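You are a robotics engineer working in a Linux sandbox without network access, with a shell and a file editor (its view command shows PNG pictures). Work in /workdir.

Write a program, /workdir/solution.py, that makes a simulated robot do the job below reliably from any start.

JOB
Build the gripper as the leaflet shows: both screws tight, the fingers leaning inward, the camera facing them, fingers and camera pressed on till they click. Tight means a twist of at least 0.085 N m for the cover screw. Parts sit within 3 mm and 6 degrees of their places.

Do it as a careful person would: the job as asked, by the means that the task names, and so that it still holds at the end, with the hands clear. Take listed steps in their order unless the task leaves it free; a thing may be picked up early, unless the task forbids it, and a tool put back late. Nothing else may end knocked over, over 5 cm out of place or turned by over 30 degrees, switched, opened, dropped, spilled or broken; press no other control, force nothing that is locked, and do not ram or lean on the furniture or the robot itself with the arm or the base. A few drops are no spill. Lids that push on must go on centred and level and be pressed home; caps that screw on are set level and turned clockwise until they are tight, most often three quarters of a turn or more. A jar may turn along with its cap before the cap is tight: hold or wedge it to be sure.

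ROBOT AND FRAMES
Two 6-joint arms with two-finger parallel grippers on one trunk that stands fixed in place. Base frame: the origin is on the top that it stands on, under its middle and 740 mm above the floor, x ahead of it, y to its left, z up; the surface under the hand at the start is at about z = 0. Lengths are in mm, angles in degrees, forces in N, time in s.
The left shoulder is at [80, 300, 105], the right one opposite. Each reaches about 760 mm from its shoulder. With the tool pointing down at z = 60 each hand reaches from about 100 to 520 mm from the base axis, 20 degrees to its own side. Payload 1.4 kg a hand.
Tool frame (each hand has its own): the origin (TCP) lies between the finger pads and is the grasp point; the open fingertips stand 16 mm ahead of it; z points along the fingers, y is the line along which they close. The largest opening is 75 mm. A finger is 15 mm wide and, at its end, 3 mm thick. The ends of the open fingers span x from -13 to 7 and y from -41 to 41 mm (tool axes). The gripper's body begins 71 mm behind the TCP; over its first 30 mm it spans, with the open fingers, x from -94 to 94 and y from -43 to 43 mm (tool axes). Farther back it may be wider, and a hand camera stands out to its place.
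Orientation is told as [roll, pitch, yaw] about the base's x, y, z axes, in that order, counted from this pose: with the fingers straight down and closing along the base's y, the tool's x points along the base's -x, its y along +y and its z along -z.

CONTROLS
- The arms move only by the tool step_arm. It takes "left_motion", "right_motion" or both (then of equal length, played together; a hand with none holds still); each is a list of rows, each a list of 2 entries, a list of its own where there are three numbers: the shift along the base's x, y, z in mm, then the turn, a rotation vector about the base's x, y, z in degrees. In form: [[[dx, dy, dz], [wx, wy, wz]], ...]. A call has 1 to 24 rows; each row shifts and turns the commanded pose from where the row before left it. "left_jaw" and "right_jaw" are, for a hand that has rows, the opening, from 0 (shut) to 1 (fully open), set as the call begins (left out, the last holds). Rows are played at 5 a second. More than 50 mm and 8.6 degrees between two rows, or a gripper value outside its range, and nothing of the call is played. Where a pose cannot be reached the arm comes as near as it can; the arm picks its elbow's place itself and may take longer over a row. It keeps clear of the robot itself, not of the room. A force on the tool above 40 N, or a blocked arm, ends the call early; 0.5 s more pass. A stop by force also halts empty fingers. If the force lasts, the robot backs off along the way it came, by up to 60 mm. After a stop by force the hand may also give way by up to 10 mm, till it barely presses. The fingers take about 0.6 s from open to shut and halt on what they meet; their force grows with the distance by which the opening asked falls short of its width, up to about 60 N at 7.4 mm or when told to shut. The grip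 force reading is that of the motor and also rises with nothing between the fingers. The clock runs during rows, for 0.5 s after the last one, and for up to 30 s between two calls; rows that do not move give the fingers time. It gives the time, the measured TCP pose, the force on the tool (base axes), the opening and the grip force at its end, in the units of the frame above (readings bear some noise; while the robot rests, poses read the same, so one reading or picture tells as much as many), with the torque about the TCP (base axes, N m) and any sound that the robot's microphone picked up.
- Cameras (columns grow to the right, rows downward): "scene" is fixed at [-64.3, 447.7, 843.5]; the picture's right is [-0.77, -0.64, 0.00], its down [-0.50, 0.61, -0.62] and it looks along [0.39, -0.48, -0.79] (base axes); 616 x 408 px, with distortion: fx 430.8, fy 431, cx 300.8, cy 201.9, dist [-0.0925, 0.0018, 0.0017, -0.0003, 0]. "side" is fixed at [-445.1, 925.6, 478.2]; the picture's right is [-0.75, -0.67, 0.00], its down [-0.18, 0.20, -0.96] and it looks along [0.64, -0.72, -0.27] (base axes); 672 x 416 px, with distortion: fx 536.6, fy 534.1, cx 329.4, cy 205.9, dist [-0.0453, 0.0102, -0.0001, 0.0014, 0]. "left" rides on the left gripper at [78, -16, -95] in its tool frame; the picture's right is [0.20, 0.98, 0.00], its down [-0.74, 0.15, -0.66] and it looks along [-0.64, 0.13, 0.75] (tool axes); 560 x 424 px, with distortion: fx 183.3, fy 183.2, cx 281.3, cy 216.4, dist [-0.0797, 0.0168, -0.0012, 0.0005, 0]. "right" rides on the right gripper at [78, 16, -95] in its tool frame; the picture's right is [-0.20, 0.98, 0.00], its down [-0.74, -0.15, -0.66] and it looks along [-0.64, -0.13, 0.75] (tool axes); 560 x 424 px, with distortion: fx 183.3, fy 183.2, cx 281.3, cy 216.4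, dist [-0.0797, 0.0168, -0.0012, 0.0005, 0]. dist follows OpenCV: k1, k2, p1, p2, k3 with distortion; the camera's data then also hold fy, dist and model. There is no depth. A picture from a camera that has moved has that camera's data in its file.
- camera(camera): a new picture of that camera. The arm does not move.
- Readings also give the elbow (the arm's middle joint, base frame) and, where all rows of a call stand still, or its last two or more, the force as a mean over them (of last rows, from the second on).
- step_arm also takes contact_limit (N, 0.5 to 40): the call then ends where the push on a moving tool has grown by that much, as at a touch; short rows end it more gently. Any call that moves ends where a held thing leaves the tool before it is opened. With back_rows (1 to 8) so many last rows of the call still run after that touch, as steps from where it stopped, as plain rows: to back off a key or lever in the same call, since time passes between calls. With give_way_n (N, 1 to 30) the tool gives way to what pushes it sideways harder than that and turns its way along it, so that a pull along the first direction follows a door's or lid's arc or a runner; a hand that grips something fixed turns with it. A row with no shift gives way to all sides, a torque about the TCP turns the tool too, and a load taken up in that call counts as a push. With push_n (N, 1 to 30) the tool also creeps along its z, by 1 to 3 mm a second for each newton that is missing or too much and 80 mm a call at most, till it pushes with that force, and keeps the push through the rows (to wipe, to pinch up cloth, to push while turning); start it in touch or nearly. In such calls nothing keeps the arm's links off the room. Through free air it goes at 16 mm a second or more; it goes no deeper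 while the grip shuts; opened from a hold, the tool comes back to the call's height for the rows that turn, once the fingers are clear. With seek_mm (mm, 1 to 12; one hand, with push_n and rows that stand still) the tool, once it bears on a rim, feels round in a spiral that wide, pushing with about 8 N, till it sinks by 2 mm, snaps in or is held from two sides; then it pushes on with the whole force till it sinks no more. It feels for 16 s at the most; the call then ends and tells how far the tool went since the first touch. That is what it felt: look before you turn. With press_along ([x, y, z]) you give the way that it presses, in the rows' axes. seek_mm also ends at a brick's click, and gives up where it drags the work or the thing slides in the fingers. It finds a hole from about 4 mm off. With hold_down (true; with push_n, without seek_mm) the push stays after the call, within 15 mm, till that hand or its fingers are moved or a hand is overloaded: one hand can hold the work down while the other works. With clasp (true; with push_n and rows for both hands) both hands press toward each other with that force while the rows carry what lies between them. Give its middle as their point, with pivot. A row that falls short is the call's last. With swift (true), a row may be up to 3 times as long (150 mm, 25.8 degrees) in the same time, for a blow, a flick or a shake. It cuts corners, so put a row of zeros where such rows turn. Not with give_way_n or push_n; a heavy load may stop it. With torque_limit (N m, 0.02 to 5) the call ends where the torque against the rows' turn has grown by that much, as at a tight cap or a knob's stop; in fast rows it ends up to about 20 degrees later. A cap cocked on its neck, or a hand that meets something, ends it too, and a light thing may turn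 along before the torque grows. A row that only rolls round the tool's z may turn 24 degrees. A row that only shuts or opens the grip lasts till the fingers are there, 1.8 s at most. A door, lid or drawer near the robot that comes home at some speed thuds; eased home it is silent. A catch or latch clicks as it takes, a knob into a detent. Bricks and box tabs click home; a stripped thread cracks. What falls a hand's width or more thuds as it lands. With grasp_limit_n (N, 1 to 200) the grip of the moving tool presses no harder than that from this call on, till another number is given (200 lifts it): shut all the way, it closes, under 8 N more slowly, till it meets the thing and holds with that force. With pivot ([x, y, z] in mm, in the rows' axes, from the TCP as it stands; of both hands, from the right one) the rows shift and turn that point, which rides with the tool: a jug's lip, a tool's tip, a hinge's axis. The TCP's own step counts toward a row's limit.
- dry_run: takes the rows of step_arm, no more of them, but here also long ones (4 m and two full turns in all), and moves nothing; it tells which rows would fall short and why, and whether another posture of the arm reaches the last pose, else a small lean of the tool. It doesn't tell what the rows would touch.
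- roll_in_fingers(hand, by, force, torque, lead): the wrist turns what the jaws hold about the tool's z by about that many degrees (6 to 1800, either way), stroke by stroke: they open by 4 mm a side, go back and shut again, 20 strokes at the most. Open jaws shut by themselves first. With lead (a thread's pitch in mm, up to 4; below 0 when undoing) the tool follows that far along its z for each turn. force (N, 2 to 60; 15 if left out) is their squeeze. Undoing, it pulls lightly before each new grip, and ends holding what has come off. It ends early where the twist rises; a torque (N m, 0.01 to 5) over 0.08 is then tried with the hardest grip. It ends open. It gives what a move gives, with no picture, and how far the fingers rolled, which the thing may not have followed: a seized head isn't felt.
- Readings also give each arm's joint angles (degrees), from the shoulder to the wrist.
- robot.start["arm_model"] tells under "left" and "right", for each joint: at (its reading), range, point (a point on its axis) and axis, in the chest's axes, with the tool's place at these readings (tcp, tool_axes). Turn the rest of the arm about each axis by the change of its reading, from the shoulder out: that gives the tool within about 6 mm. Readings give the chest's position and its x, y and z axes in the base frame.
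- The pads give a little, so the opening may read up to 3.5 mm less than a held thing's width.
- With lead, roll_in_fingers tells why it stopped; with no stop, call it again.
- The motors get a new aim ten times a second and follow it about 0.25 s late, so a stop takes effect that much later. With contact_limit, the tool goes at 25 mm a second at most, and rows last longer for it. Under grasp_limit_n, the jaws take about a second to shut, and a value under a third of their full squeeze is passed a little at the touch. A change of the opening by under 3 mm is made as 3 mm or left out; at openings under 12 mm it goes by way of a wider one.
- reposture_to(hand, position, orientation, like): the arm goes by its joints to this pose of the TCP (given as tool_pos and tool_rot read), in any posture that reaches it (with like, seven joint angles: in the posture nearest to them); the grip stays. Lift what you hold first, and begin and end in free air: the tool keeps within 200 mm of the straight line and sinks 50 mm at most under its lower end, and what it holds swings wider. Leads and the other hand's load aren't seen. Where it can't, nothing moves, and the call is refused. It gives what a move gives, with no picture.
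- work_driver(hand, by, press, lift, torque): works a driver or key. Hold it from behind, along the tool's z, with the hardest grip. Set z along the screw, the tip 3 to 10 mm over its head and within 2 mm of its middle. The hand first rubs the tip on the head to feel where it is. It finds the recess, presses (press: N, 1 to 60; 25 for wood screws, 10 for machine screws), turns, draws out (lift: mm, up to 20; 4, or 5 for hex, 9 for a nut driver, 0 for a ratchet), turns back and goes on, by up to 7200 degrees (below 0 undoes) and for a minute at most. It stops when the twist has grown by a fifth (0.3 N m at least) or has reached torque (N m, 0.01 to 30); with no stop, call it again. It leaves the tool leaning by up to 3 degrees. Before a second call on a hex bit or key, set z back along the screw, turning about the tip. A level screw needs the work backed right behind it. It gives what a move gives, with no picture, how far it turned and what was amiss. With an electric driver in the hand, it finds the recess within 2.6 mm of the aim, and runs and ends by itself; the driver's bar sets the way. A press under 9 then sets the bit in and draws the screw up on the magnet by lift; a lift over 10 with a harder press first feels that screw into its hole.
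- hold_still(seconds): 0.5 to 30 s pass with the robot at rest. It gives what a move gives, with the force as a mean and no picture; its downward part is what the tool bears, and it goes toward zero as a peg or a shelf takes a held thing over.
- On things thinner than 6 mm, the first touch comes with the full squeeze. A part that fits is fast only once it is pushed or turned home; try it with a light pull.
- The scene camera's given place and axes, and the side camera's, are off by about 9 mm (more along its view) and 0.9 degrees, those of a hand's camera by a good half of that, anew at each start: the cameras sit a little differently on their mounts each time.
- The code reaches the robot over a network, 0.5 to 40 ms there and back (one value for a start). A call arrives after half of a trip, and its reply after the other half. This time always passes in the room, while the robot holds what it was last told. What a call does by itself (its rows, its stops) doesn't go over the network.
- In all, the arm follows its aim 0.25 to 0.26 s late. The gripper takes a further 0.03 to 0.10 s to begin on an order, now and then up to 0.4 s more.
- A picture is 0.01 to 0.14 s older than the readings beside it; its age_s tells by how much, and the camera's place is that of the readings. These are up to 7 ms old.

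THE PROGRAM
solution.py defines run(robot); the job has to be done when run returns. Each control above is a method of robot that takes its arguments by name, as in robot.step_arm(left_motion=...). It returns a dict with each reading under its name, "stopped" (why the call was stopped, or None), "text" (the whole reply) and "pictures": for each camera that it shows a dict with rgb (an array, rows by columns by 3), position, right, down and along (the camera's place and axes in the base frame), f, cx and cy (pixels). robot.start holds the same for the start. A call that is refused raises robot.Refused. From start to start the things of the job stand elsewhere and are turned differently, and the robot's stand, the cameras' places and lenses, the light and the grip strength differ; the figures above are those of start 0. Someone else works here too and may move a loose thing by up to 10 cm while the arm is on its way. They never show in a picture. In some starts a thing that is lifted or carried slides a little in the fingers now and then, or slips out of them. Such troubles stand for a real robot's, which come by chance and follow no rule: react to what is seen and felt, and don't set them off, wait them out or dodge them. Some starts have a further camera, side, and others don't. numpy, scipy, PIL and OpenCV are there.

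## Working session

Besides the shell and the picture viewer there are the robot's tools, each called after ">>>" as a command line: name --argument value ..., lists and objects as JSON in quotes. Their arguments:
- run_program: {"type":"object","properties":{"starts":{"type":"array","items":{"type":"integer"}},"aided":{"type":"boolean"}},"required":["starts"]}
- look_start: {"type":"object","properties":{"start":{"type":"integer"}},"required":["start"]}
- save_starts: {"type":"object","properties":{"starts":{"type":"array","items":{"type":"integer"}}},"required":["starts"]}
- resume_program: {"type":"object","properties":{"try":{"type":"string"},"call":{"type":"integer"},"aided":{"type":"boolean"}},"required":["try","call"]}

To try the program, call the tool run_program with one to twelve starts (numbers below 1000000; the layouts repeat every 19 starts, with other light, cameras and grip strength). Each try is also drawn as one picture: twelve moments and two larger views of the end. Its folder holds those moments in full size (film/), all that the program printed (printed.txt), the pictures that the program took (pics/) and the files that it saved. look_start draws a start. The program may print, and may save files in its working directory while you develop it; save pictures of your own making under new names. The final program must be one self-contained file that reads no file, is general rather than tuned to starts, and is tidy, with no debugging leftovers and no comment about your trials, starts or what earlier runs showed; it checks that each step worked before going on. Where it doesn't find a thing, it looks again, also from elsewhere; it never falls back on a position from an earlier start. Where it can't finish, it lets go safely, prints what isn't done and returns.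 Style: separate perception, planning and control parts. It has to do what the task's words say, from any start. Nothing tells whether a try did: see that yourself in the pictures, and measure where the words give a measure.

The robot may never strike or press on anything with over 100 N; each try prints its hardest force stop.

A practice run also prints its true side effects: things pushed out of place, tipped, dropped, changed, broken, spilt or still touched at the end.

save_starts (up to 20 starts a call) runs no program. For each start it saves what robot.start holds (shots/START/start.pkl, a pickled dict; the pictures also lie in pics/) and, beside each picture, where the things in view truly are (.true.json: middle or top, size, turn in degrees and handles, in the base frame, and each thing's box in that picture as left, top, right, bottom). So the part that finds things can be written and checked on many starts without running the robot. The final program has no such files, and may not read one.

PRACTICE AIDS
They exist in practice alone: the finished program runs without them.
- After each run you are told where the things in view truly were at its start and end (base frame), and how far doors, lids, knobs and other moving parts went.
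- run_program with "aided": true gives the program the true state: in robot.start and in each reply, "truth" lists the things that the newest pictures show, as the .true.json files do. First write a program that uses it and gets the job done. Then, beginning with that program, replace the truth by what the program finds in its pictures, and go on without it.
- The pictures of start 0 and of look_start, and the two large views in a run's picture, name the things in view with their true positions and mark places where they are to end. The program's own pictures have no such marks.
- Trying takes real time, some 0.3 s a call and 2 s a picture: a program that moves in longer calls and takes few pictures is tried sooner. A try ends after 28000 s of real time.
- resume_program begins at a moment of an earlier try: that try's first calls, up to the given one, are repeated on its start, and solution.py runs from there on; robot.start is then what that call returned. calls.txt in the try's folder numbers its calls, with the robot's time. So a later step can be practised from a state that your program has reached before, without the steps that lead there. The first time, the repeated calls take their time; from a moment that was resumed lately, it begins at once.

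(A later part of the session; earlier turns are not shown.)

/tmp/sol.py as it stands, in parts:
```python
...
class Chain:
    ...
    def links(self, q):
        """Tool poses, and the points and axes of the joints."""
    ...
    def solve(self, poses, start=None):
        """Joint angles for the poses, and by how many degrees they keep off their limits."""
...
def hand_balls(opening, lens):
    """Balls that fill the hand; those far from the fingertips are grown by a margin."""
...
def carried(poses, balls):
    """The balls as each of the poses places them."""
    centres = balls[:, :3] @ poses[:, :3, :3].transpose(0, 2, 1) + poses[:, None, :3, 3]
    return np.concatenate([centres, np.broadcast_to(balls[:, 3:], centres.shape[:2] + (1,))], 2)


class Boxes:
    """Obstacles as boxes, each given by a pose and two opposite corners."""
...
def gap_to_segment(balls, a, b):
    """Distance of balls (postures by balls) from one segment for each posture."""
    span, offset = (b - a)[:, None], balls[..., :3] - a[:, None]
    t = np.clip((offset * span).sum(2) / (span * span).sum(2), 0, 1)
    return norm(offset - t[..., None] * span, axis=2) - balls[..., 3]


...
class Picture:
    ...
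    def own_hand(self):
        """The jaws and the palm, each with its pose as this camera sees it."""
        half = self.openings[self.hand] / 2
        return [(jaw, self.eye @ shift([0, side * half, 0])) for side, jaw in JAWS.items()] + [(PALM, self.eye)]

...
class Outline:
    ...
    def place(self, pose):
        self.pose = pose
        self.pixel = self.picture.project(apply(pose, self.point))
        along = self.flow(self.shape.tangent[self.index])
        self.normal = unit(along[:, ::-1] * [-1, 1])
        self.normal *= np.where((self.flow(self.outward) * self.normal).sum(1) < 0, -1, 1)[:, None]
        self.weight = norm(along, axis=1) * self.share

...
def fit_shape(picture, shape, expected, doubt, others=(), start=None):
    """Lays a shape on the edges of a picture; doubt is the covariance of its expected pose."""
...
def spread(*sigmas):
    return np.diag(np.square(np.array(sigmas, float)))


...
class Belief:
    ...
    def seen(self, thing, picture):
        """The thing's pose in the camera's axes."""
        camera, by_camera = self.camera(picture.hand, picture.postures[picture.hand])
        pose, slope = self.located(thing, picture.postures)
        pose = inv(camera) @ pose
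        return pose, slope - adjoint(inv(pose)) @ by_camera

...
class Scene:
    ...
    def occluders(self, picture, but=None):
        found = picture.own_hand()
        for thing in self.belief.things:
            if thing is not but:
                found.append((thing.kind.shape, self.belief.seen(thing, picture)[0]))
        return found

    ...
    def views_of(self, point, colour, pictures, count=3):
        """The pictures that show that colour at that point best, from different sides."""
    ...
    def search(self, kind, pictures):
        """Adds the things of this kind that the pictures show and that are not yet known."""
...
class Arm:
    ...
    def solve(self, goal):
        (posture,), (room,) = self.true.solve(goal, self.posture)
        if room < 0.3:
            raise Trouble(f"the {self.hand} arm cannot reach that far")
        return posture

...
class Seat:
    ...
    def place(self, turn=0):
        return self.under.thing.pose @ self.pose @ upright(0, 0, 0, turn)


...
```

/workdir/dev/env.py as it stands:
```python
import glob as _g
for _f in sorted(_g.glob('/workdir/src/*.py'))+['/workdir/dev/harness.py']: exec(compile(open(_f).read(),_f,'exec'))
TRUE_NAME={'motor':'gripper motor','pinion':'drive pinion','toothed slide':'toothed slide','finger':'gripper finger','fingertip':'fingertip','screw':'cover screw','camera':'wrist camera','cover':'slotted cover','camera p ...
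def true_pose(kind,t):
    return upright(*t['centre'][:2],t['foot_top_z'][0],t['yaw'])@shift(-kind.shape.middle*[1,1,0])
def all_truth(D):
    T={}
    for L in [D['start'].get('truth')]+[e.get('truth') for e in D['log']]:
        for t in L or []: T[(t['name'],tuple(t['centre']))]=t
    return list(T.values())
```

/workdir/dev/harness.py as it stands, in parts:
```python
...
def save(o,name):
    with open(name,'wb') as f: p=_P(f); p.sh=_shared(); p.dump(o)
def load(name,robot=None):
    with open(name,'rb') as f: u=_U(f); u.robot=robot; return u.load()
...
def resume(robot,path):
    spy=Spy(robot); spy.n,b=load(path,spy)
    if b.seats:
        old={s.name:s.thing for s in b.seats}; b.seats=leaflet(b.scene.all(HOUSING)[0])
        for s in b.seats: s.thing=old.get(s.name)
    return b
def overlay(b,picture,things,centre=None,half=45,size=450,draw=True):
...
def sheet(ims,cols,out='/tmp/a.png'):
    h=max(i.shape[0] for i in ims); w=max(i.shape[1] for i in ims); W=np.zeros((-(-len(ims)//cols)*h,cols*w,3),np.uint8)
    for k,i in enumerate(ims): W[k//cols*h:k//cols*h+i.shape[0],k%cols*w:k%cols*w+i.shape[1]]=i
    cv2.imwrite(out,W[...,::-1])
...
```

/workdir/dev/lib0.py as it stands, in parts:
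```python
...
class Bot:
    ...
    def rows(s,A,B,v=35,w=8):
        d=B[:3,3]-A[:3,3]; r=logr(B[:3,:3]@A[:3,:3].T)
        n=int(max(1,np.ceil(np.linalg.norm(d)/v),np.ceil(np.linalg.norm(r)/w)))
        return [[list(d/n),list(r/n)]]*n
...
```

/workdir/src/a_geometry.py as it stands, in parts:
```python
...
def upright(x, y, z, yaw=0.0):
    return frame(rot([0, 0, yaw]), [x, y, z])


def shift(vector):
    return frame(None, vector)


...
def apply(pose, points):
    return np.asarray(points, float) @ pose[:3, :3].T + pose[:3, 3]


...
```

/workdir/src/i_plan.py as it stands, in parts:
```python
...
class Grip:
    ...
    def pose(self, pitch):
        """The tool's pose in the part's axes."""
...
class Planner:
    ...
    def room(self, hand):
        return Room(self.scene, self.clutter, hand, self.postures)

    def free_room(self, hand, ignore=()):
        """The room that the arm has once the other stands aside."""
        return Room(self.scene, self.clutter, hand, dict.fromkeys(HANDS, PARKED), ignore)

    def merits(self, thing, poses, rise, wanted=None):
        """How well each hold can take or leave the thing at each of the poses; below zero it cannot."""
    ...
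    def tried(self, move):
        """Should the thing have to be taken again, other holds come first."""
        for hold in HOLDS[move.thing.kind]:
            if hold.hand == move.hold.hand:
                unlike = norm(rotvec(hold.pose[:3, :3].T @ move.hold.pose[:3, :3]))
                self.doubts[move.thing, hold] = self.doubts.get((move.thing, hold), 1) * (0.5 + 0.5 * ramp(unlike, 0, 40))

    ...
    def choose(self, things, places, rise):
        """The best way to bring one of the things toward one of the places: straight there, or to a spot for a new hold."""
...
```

```bash
cd /workdir; grep -n -A22 "== cover" runs/033_start4/printed.txt | cut -c1-170; head -5 runs/033_start4/printed.txt | cut -c1-200; ls runs/033_start4; cat dev/ev.py
```

```text
56:== cover: call 226, t=331.4
57-first screw 0.90 left G(15,w9.9,lip0) 0.90 0 False
58-over (0.71,0.75) False T[-0.8 -0.5 -0.0 y0 t0/0]
59-lifted [1.08 0.29 -0.18 0.04 -0.13 -0.08] (None) 8.80 T[-1.0 -0.7 -0.1 y0 t1/0]
60-arrived (0.90,0.73) [-0.16 0.18 17.11] 8.80 T[-0.0 -0.1 -0.6 y0 t1/0]
61-tried (0.90,0.72) [0.00 0.00] [-0.11 -0.09 0.27] [2.37 -1.35 1.75]
62-pushed 4.00 [-1.29 0.09 -0.34] [1.32 -0.99 5.34] ()
63-relaxed [-1.15 0.45 0.28] [-0.30 -0.90 0.40]
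64-inspect screw right (0.92,None)
65-inspect screw right (0.86,None)
66-left (0.86,None) [-0.06 0.03 0.09 0.01 -0.01 -0.00] T[0.2 -0.0 0.4 y0 t0/0]
67-first screw: the screw is not in its seat
68-hunt screw [411.81 20.02 10.00] 3 ((0.16,(375.00,-74.00)),(0.00,(254.00,247.00)),(0.06,(299.00,138.00)),(0.00,None),(0.00,None),(0.00,None),(0.02,(448.00,60.00)),(0.00
69-hunt screw [534.11 20.02 10.00] 5 ((0.00,(375.00,-76.00)),(0.06,(535.00,281.00)),(0.00,(254.00,247.00)),(0.00,(446.00,-123.00)),(0.00,None),(0.00,None),(0.03,(295.00,1
70-hunt screw [449.60 136.33 10.00] 7 ((0.15,(375.00,-75.00)),(0.00,(446.00,-123.00)),(0.00,(581.00,-224.00)),(0.00,None),(0.07,(535.00,279.00)),(0.00,(254.00,247.00)),(0
71-hunt screw [312.87 91.90 10.00] 9 ((0.00,(446.00,-122.00)),(0.00,(581.00,-224.00)),(0.00,None),(0.07,(535.00,279.00)),(0.04,(295.00,143.00)),(0.04,(368.00,-109.00)),(0
72-hunt screw [312.87 -51.87 10.00] 11 ((0.00,(446.00,-122.00)),(0.07,(535.00,279.00)),(0.06,(302.00,149.00)),(0.00,(375.00,-276.00)),(0.00,None),(0.00,(581.00,-224.00)),
73-first screw 0.90 right G(75,w9.9,lip0) 0.90 0 False
74-over (0.78,None) False T[-159.0 59.1 0.0 y0 t0/0]
75-inspect screw right (None,None)
76-inspect screw right (0.82,None)
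77-inspect screw right (0.73,None)
78-first screw: the screw is not where it was
housing left ((0.93,0.85),(0.95,0.84),(0.94,0.72),(0.88,0.65))
housing right ((0.92,0.84),(0.92,0.77),(0.92,0.73),(0.90,0.67))
== survey: call 49, t=88.8
== stock: call 49, t=88.8
motor 0.70 right G(-90,w40,lip0) 0.90 1 False
calls.txt
ck_cover.pkl
ck_firstslide.pkl
ck_motor.pkl
ck_pinion.pkl
ck_secondslide.pkl
ck_stock.pkl
ck_survey.pkl
film
film.png
ov0.png
ov1.png
ov2.png
ov3.png
ov4.png
ov5.png
pics
printed.txt
solution.py
from env import *
import glob
def ck(s,name='survey'):
    return resume(type('R',(),dict(start=None,Refused=None)),sorted(glob.glob(f'/workdir/runs/0[23][90]_start{s}/ck_{name}.pkl'))[-1])
def truths(b):
    T={}
    for n,L in b.truths:
        for t in L: T[(t['name'],tuple(np.round(t['centre'])))]=t
    return list(T.values())
if __name__=='__main__':
  for s in sys.argv[1:]:
    t0=time.time(); n,b=load(f'/tmp/ck{s}.pkl'); S=b.scene; TR=truths(b)
    print('start',s)
    for kind in LOOSE_KINDS:
        if kind is COVER: S.find_post(S.pictures)
        S.search(kind,S.pictures); out=[]; bad=len(S.all(kind))<kind.count
        tr=[true_pose(kind,t) for t in TR if t['name']==TRUE_NAME[kind.name]]
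        for th in S.all(kind):
            P=min(tr,key=lambda P:norm(P[:3,3]-th.pose[:3,3]))
            dy=wrap(yaw_of(th.pose)-yaw_of(P),kind.period or 1e-9)
            if kind is FINGER: pass
            out.append(f"{(th.pose-P)[:3,3].round(1)} {dy:.1f}")
            bad|=norm((th.pose-P)[:3,3])>5 or abs(dy)>6
        ms=sorted([float(d[0]) for d in S.debug],reverse=True)
        dd=[m for m,p in S.debug if p and min(norm(P[:2,3]-p) for P in tr)>12]; gg=[max([m for m,p in S.debug if p and norm(P[:2,3]-p)<12]+[0]) for P in tr]
        weak=min(gg)<max(dd+[0.05])+0.15
        if bad or weak: print(f'  {"BAD" if bad else "   "} {kind.name:14}',*out,'|',[(float(m),p) for m,p in S.debug if m>0.15],'true',[P[:2,3].round().tolist() for P in tr] if bad else '')
    P=[true_pose(POST,t) for t in TR if t['name']=='camera post'][0]; log('  post',(S.all(POST)[0].pose-P)[:3,3],'t',time.time()-t0)
    b.planner.clutter=Clutter(S); b.seats=leaflet(S.housing); save((n,b),f'/tmp/st{s}.pkl')
```

View /workdir/runs/033_start4/ov1.png

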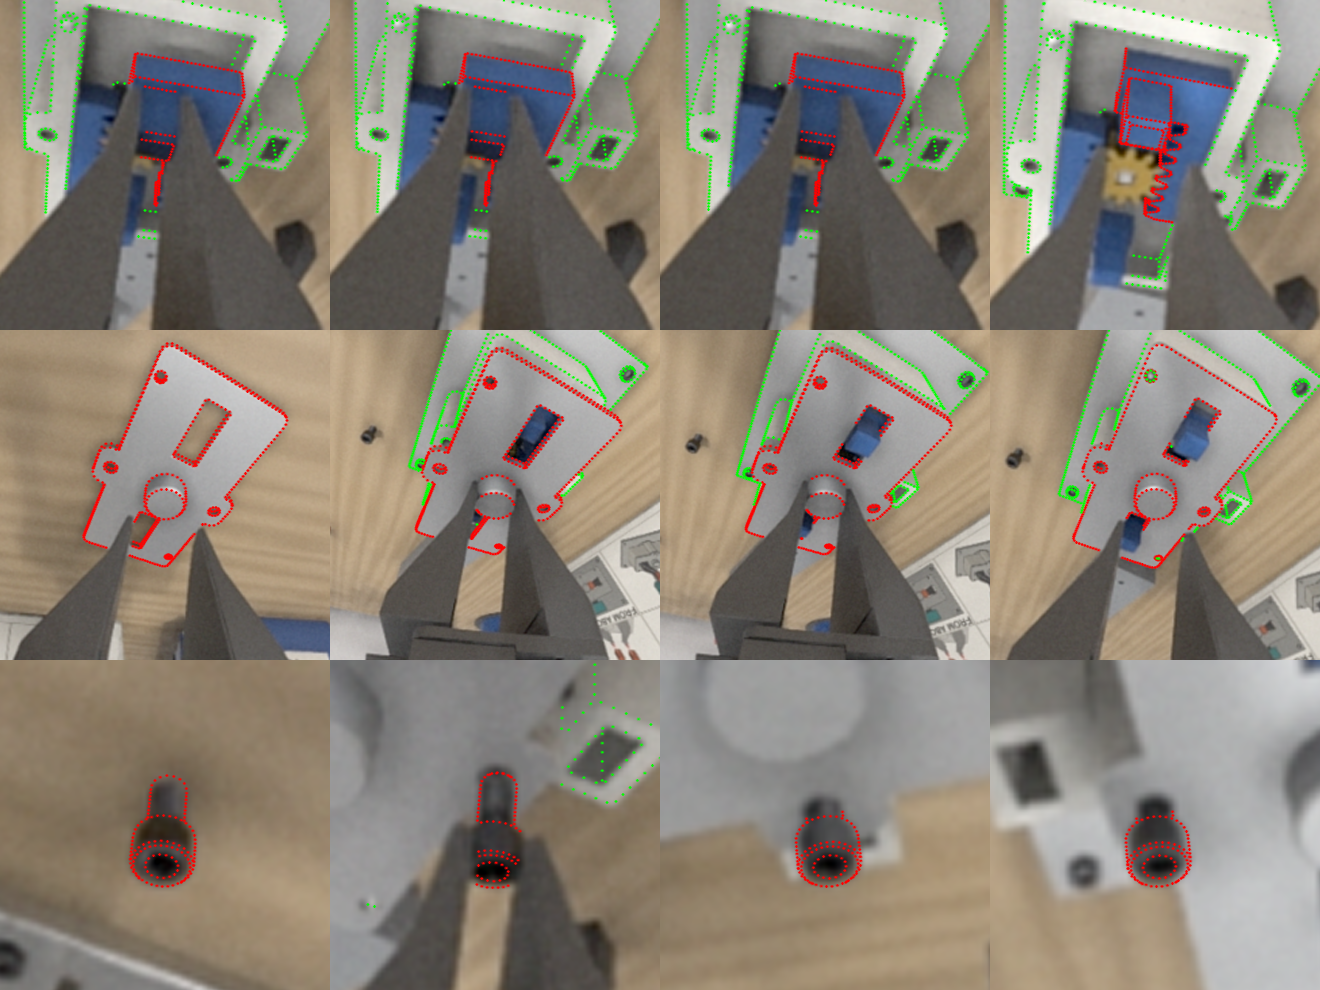

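```bash
cd /workdir/dev; df -h /workdir /tmp | tail -2; du -sh ../runs; ls ../runs/033_start4/pics | head -5; cat ../runs/033_start4/pics/$(ls ../runs/033_start4/pics | grep json | sed -n 30p) | head -c 900; cat > t16.py <<'EOF'
from ev import *
b=resume(type('R',(),dict(start=None,Refused=None)),'/workdir/runs/033_start4/ck_stock.pkl'); S=b.scene
print([t.pose[:3,3] for t in S.all(SCREW)])
for t in S.all(SCREW): S.belief.things.remove(t)
S.search(SCREW,S.pictures); print(sorted(S.debug,key=lambda d:-d[0])[:6])
t=S.belief.add(SCREW,upright(375,-74,0),np.eye(6))
V=S.views_of(np.array([375,-74,9.]),BLACK,S.pictures,8)
sheet([overlay(b,v,[t],half=30,size=300,draw=k) for k in (0,1) for v in V[:4]],4)
EOF
python3 t16.py
```

```text
/dev/vda        252G  6.6G   75G   9% /
/dev/vda        252G  6.6G   75G   9% /
4.5G	../runs
000_left.json
000_left.png
000_right.json
000_right.png
000_scene.json
{"position": [262.2, 39.5, 152.0], "right": [0.1213, 0.9883, 0.0928], "down": [0.444, -0.1377, 0.8854], "along": [0.8878, -0.0662, -0.4554], "f": 183.3, "cx": 281.3, "cy": 216.4, "fy": 183.2, "dist": [-0.0797, 0.0168, -0.0012, 0.0005, 0], "model": "radial", "age_s": 0.042}[array([374.03, -73.51,   0.  ]), array([291.54, -38.15,   0.  ])]
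[(np.float64(0.45), [374.0, -74.0]), (np.float64(0.29), [292.0, -38.0]), (np.float64(0.07), [169.0, 204.0]), (np.float64(0.06), [317.0, -582.0]), (np.float64(0.05), [544.0, 303.0]), (np.float64(0.05), [97.0, 221.0])]
```

View /tmp/a.png

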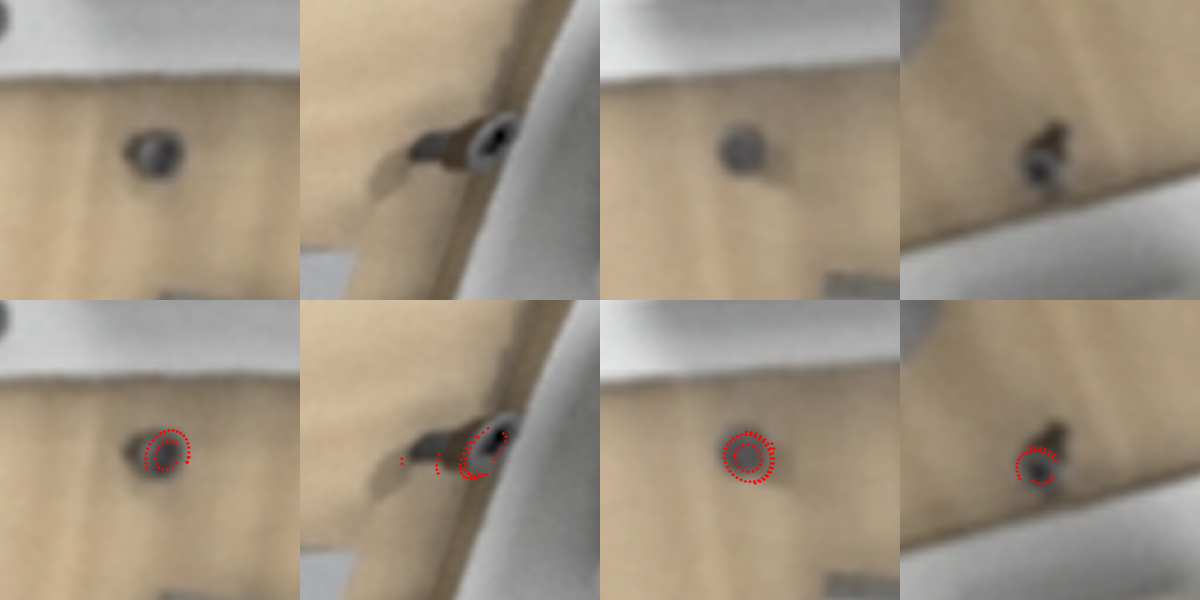

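```bash
cd /workdir/dev; cat > t17.py <<'EOF'
from ev import *
import collections
R=type('R',(),dict(start=None,Refused=None)); rows=collections.defaultdict(list); DS=[]
for f in sorted(glob.glob('/workdir/runs/03[23]_start*/ck_*.pkl')):
    name=f.split('ck_')[1][:-4]
    if name in('survey','stock','lost'): continue
    b=resume(R,f); S=b.scene; pic=b.picture; S.belief.aim(pic)
    for t in S.belief.things:
        if t.kind is KEY: continue
        e,sl=S.belief.seen(t,pic)
        if norm(apply(e,t.kind.shape.middle))>260: continue
        occ=[(None,p) if i<3 else (o.kind,p) for i,((sh,p),o) in enumerate(zip(S.occluders(pic,t),[0,0,0]+[o for o in S.belief.things if o is not t]))]
        DS.append(dict(f=f,pic=pic,kind=t.kind,e=e,doubt=sl@S.belief.cov@sl.T,occ=occ[3:],fitted=t.fitted))
save(DS,'/tmp/ds0.pkl'); print(len(DS))
EOF
time python3 t17.py
cat > t18.py <<'EOF'
from ev import *
import collections
DS=load('/tmp/ds0.pkl'); rows=collections.defaultdict(list); rng=np.random.default_rng(0)
for d in DS:
    pic=d['pic']; occ=pic.own_hand()+[(k.shape,p) for k,p in d['occ']]
    fit=fit_shape(pic,d['kind'].shape,d['e'],d['doubt']+spread(1,1,.5,.5,.5,1),occ)
    if not fit or fit.bare<.3: continue
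    a=rng.uniform(0,6.3); r=d['kind'].shape.radius*1.2+8
    neg=fit_shape(pic,d['kind'].shape,d['e']@shift([r*np.cos(a),r*np.sin(a),0]),d['doubt']+spread(2,2,.5,.5,.5,3),occ)
    rows[d['kind'].name,d['fitted']].append((fit.agreement,fit.score,*((neg.agreement,neg.score) if neg and neg.bare>.3 else (0,0))))
for k,v in sorted(rows.items()):
    v=np.array(v); print(k,len(v),'agr',np.percentile(v[:,0],[0,10,50]),'score',np.percentile(v[:,1],[0,10,50]),'| neg agr',np.percentile(v[:,2],[90,100]),'score',np.percentile(v[:,3],[90,100]))
EOF
time python3 t18.py
```

```text
819
('camera', False) 8 agr [0.75 0.82 0.9 ] score [0.81 0.84 0.89] | neg agr [0.36 0.45] score [0.15 0.19]
('camera', True) 4 agr [0.78 0.79 0.81] score [0.9  0.91 0.94] | neg agr [0.48 0.48] score [0.21 0.25]
('camera post', True) 4 agr [0.74 0.75 0.79] score [0.61 0.62 0.64] | neg agr [0.32 0.36] score [0.19 0.21]
('cover', False) 5 agr [0.51 0.55 0.86] score [0.76 0.83 0.99] | neg agr [0.32 0.36] score [0.19 0.26]
('cover', True) 52 agr [0.62 0.76 0.88] score [0.44 0.53 0.6 ] | neg agr [0.35 0.49] score [0.15 0.26]
('finger', False) 25 agr [0.65 0.76 0.84] score [0.65 0.72 0.83] | neg agr [0.35 0.45] score [0.14 0.16]
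('finger', True) 46 agr [0.65 0.73 0.84] score [0.49 0.59 0.74] | neg agr [0.36 0.49] score [0.16 0.3 ]
('fingertip', False) 33 agr [0.8  0.85 0.91] score [0.62 0.79 0.9 ] | neg agr [0.4  0.44] score [0.11 0.2 ]
('fingertip', True) 29 agr [0.71 0.84 0.93] score [0.83 0.89 0.94] | neg agr [0.47 0.53] score [0.18 0.23]
('housing', False) 82 agr [0.75 0.9  0.94] score [0.64 0.77 0.84] | neg agr [0.35 0.75] score [0.11 0.83]
('motor', True) 9 agr [0.77 0.78 0.87] score [0.9  0.92 0.95] | neg agr [0.42 0.46] score [0.14 0.24]
('pinion', False) 1 agr [0.85 0.85 0.85] score [0.63 0.63 0.63] | neg agr [0.11 0.11] score [0.03 0.03]
('pinion', True) 27 agr [0.75 0.76 0.82] score [0.25 0.27 0.4 ] | neg agr [0.41 0.51] score [0.08 0.08]
('screw', False) 32 agr [0.61 0.68 0.79] score [0.42 0.6  0.69] | neg agr [0.38 0.46] score [0.08 0.13]
('screw', True) 78 agr [0.5  0.64 0.79] score [0.43 0.57 0.72] | neg agr [0.46 0.66] score [0.21 0.41]
('tool holder', False) 2 agr [0.93 0.93 0.94] score [0.83 0.84 0.9 ] | neg agr [0.25 0.25] score [0.12 0.12]
('toothed slide', False) 13 agr [0.79 0.82 0.87] score [0.59 0.61 0.72] | neg agr [0.29 0.32] score [0.04 0.17]
('toothed slide', True) 33 agr [0.45 0.71 0.82] score [0.4  0.57 0.66] | neg agr [0.39 0.59] score [0.11 0.36]
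real	0m7.534s
user	0m5.916s
sys	0m1.617s

real	0m27.467s
user	0m51.484s
sys	0m0.935s
```

```bash
cd /workdir/dev; grep -n "camera$" ../runs/033_start18/calls.txt | awk '$1+0>536 && $1+0<585' | head -20; ls ../runs/033_start18/pics | grep png | tail -22 | tr '\n' ' '; python3 - <<'EOF'
import cv2,glob,numpy as np
ims=[]
for s,lo,hi in ((18,545,580),(0,415,440),(2,380,398)):
    fs=[f for f in sorted(glob.glob(f'/workdir/runs/033_start{s}/pics/*.png'))]
    print(s,len(fs),fs[-1])
EOF
```

```text
539:539 800.6 s camera
541:541 803.7 s camera
544:544 810.4 s camera
547:547 813.0 s camera
553:553 817.3 s camera
556:556 821.0 s camera
558:558 824.3 s camera
564:564 828.6 s camera
571:571 835.3 s camera
579:579 849.1 s camera
581:581 853.1 s camera
584:584 855.4 s camera
560_right.png 563_right.png 566_right.png 571_right.png 583_right.png 586_right.png 588_right.png 592_right.png 595_right.png 601_right.png 604_right.png 606_right.png 612_right.png 619_right.png 627_right.png 630_right.png 633_right.png 636_right.png 639_right.png 641_right.png 645_right.png 656_right.png 18 164 /workdir/runs/033_start18/pics/656_right.png
0 140 /workdir/runs/033_start0/pics/554_left.png
2 124 /workdir/runs/033_start2/pics/503_left.png
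```

```bash
cd /workdir/dev; python3 - <<'EOF'
from env import *
ims=[]
for f in ('586','588','592','595','601','604','606','612'):
    im=cv2.imread(f'/workdir/runs/033_start18/pics/{f}_right.png')[...,::-1]
    ims.append(cv2.resize(im[110:330,170:390],None,fx=1.6,fy=1.6,interpolation=cv2.INTER_CUBIC))
sheet(ims,4)
EOF
```

```text
(no output)
```

View /tmp/a.png

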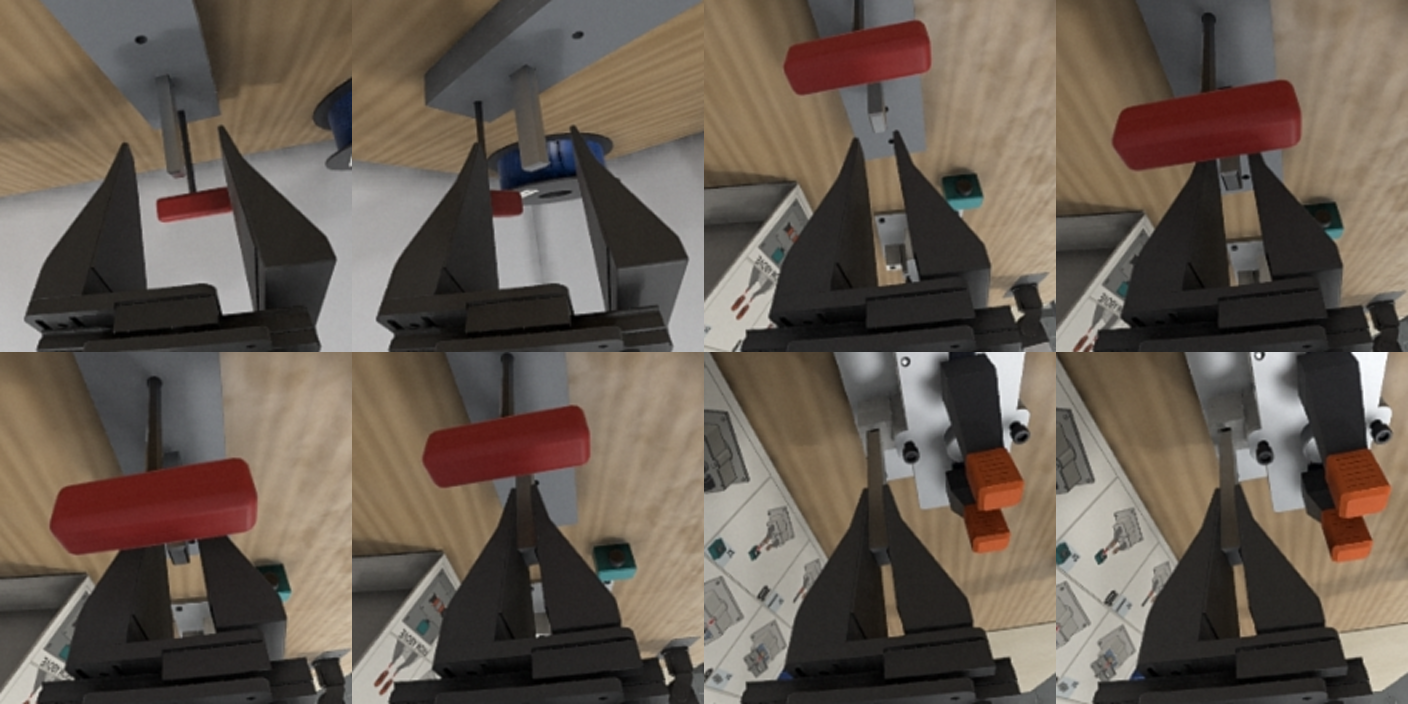

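```bash
cd /workdir/dev; ls ../runs/033_start2/pics | grep png | tail -22 | tr '\n' ' '; python3 - <<'EOF'
from env import *
import glob
ims=[]
for s,k0,k1 in ((2,-23,-17),):
  for f in sorted(glob.glob(f'/workdir/runs/033_start{s}/pics/*.png'))[k0:k1]:
    im=cv2.imread(f)[...,::-1]
    ims.append(cv2.resize((255*(im[120:250,240:320]/255)**.6).astype(np.uint8),None,fx=4,fy=4,interpolation=cv2.INTER_CUBIC))
for f in ('606','612'):
    im=cv2.imread(f'/workdir/runs/033_start18/pics/{f}_right.png')[...,::-1]
    ims.append(cv2.resize((255*(im[130:260,240:320]/255)**.6).astype(np.uint8),None,fx=4,fy=4,interpolation=cv2.INTER_CUBIC))
sheet(ims,4)
EOF
```

```text
403_right.png 416_right.png 418_right.png 420_right.png 423_right.png 427_right.png 429_right.png 431_right.png 439_right.png 444_left.png 447_left.png 457_left.png 462_left.png 467_right.png 471_left.png 473_left.png 475_left.png 480_left.png 483_left.png 485_left.png 492_left.png 503_left.png 
```

View /tmp/a.png

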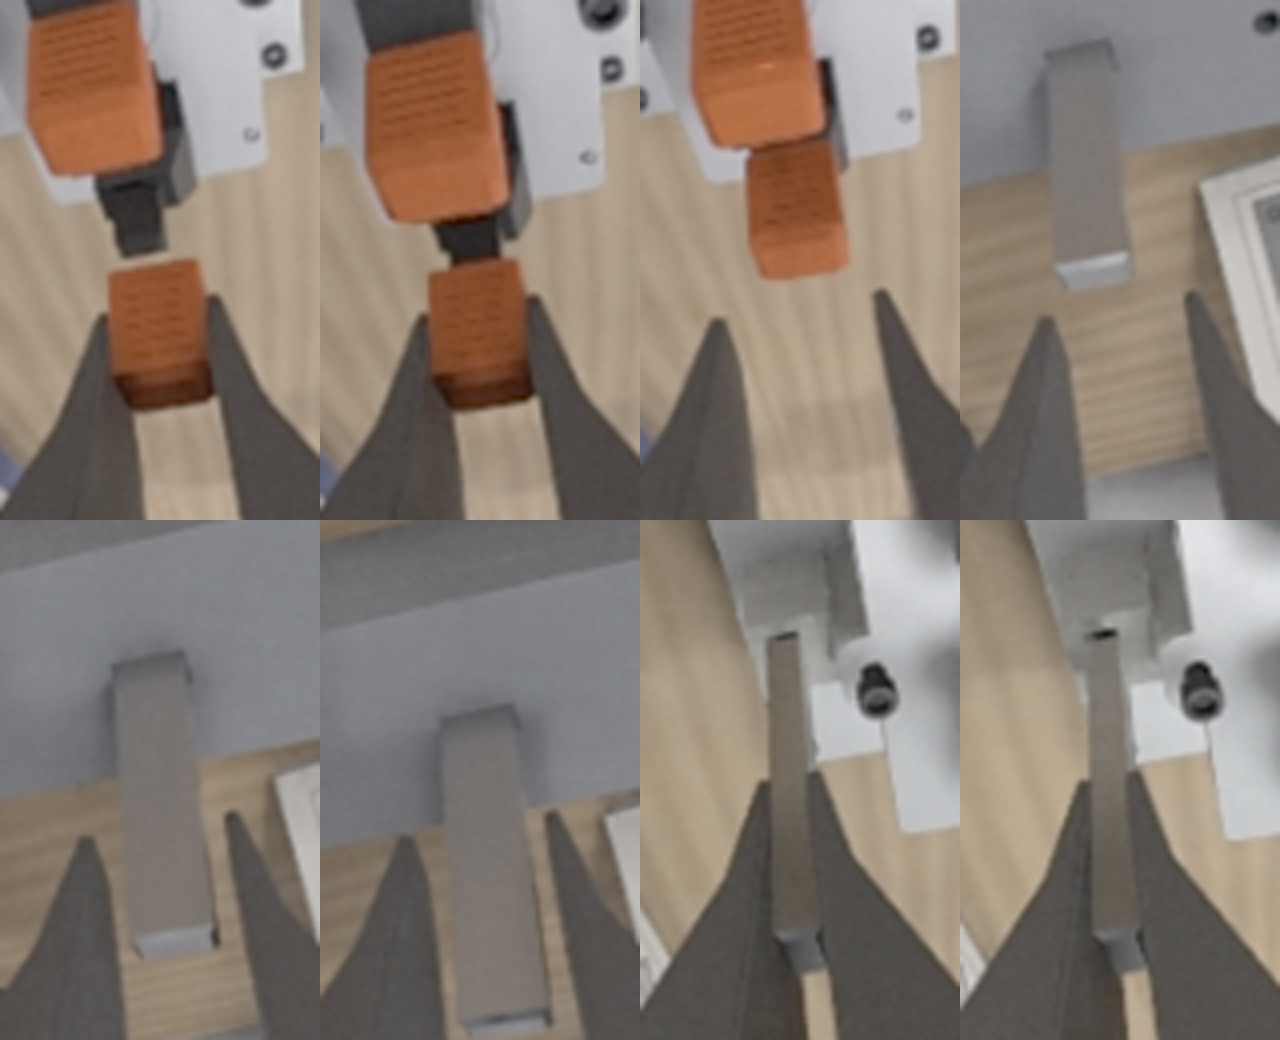

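```bash
cd /workdir/dev; cat > t19.py <<'EOF'
from ev import *
R=type('R',(),dict(start=None,Refused=None))
b=resume(R,'/workdir/runs/033_start0/ck_camerapost.pkl'); S=b.scene; P=b.planner
t=S.all(CAMERA)[0]; seat=b.seats[-1]
for k in range(3):
    m=P.choose([t],[seat.place(0)],22); P.tried(m); room=P.free_room(m.hold.hand,[t])
    for up in (34,12,3,0):
        q,_=room.arm.solve(shift([0,0,up])@t.pose@m.hold.pose); tools,pts,_=room.arm.links(q)
        hand=carried(tools,hand_balls(41,room.lens)); foot=room.arm.foot[None]
        g1=gap_to_segment(hand,foot,pts[:,1]); g2=gap_to_segment(hand,pts[:,1],pts[:,2]); g3=Boxes([(np.eye(4), *box(130, 90, 0, 700, (-25, 0)))]).gap(hand)
        hb=hand_balls(41,room.lens)
        log(m.hold.hand,up,q[0],'base',g1.min(),hb[g1.argmin()],hand[0,g1.argmin(),:3],'upper',g2.min(),hb[g2.argmin()],'trunk',g3.min())
print(pts[0],room.arm.foot)
b=resume(R,'/workdir/runs/033_start8/ck_firstscrew.pkl'); S=b.scene; P=b.planner
t=[t for t in S.all(SCREW) if not t.fitted][0]
print(P.merits(t,[t.pose],30).max())
for o in list(S.belief.things):
    if o is t or norm(o.pose[:3,3]-t.pose[:3,3])>200: continue
    S.belief.things.remove(o); print(o.kind.name,o.pose[:2,3],P.merits(t,[t.pose],30).max()); S.belief.things.append(o)
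c=P.clutter; P.clutter=None; print('no clutter',P.merits(t,[t.pose],30).max())
b=resume(R,'/workdir/runs/033_start2/ck_stock.pkl'); S=b.scene; P=b.planner
t=S.all(CAMERA)[0]; V=S.views_of(apply(t.pose,[0,0,14]),TEAL,S.pictures,4); others={v:S.occluders(v,t) for v in V}
for turn in (0,180):
    p=t.pose@upright(0,0,0,turn)
    print(turn,[(round(f.agreement,2),round(f.score,2),round(f.length),round(f.bare,2)) for f in [fit_shape(v,CAMERA.shape,v.view@p,spread(4,4,1.5,.5,.5,6),others[v]) for v in V]])
sheet([overlay(b,v,[t],half=45,size=300,draw=k) for k in (0,1) for v in V[:4]],4)
EOF
python3 t19.py
```

```text
right 34 [38.49 -28.39 139.84 77.83 59.89 -109.60] base 63.67 [-2.35 34.53 -58.00 13.58] [126.87 -233.31 116.13] upper 63.67 [-2.35 34.53 -58.00 13.58] trunk 98.58
right 12 [38.60 -27.35 144.39 72.18 59.88 -109.48] base 56.63 [-12.00 36.00 -85.00 21.44] [130.20 -237.49 122.34] upper 56.63 [-12.00 36.00 -85.00 21.44] trunk 98.58
right 3 [38.65 -26.73 146.18 69.74 59.87 -109.43] base 54.92 [-12.00 36.00 -85.00 21.44] [130.20 -237.49 113.34] upper 54.92 [-12.00 36.00 -85.00 21.44] trunk 98.58
right 0 [38.66 -26.50 146.76 68.91 59.87 -109.41] base 54.58 [-12.00 36.00 -85.00 21.44] [130.20 -237.49 110.34] upper 54.58 [-12.00 36.00 -85.00 21.44] trunk 98.58
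right 34 [38.49 -28.39 139.84 77.83 59.89 -109.60] base 63.67 [-2.35 34.53 -58.00 13.58] [126.87 -233.31 116.13] upper 63.67 [-2.35 34.53 -58.00 13.58] trunk 98.58
right 12 [38.60 -27.35 144.39 72.18 59.88 -109.48] base 56.63 [-12.00 36.00 -85.00 21.44] [130.20 -237.49 122.34] upper 56.63 [-12.00 36.00 -85.00 21.44] trunk 98.58
right 3 [38.65 -26.73 146.18 69.74 59.87 -109.43] base 54.92 [-12.00 36.00 -85.00 21.44] [130.20 -237.49 113.34] upper 54.92 [-12.00 36.00 -85.00 21.44] trunk 98.58
right 0 [38.66 -26.50 146.76 68.91 59.87 -109.41] base 54.58 [-12.00 36.00 -85.00 21.44] [130.20 -237.49 110.34] upper 54.58 [-12.00 36.00 -85.00 21.44] trunk 98.58
right 34 [54.42 -33.12 140.55 72.59 98.41 88.76] base 64.26 [-19.70 -34.53 -58.00 13.71] [106.97 -219.15 124.95] upper 64.26 [-19.70 -34.53 -58.00 13.71] trunk 36.63
right 12 [54.57 -32.45 145.28 67.21 98.41 88.91] base 58.19 [-12.00 -36.00 -85.00 21.44] [96.12 -213.23 128.20] upper 58.19 [-12.00 -36.00 -85.00 21.44] trunk 36.63
right 3 [54.63 -31.98 147.16 64.88 98.41 88.97] base 55.46 [-45.00 -36.00 -85.00 21.88] [122.60 -232.08 124.93] upper 55.46 [-45.00 -36.00 -85.00 21.88] trunk 36.63
right 0 [54.65 -31.80 147.77 64.09 98.41 88.99] base 54.67 [-45.00 -36.00 -85.00 21.88] [122.60 -232.08 121.93] upper 54.67 [-45.00 -36.00 -85.00 21.88] trunk 36.63
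[[  58.9  -300.36   62.01]
 [  69.58 -283.98  103.12]
 [ -12.47 -394.43  328.49]
 [ 130.31 -193.25  275.87]
 [ 153.98 -161.76  201.76]
 [ 136.17 -197.54  167.1 ]] [  60.  -299.9    0. ]
-0.21249999999999997
housing [379.53 121.72] -0.21249999999999997
tool holder [481.15 -73.4 ] 0.975
key [ 495.52 -133.73] -0.21249999999999997
camera post [482.96 -89.6 ] -0.21249999999999997
cover [379.31 121.92] -0.21249999999999997
toothed slide [379.72 157.81] -0.21249999999999997
toothed slide [379.27  85.67] -0.21249999999999997
fingertip [523.64 161.81] -0.21249999999999997
fingertip [456.77 160.28] -0.21249999999999997
pinion [379.55 121.29] -0.21249999999999997
motor [379.66 121.58] -0.21249999999999997
finger [483.2   91.95] -0.21249999999999997
finger [352.39   0.26] -0.21249999999999997
screw [411.41 121.83] -0.21249999999999997
no clutter -0.21249999999999997
0 [(np.float64(0.8), np.float64(0.65), 126, 1.0), (np.float64(0.9), np.float64(0.86), 169, 1.0), (np.float64(0.89), np.float64(0.89), 134, 1.0), (np.float64(0.75), np.float64(0.7), 107, 1.0)]
180 [(np.float64(0.89), np.float64(0.8), 133, 1.0), (np.float64(0.8), np.float64(0.84), 215, 1.0), (np.float64(0.8), np.float64(0.86), 169, 1.0), (np.float64(0.93), np.float64(0.75), 116, 1.0)]
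```

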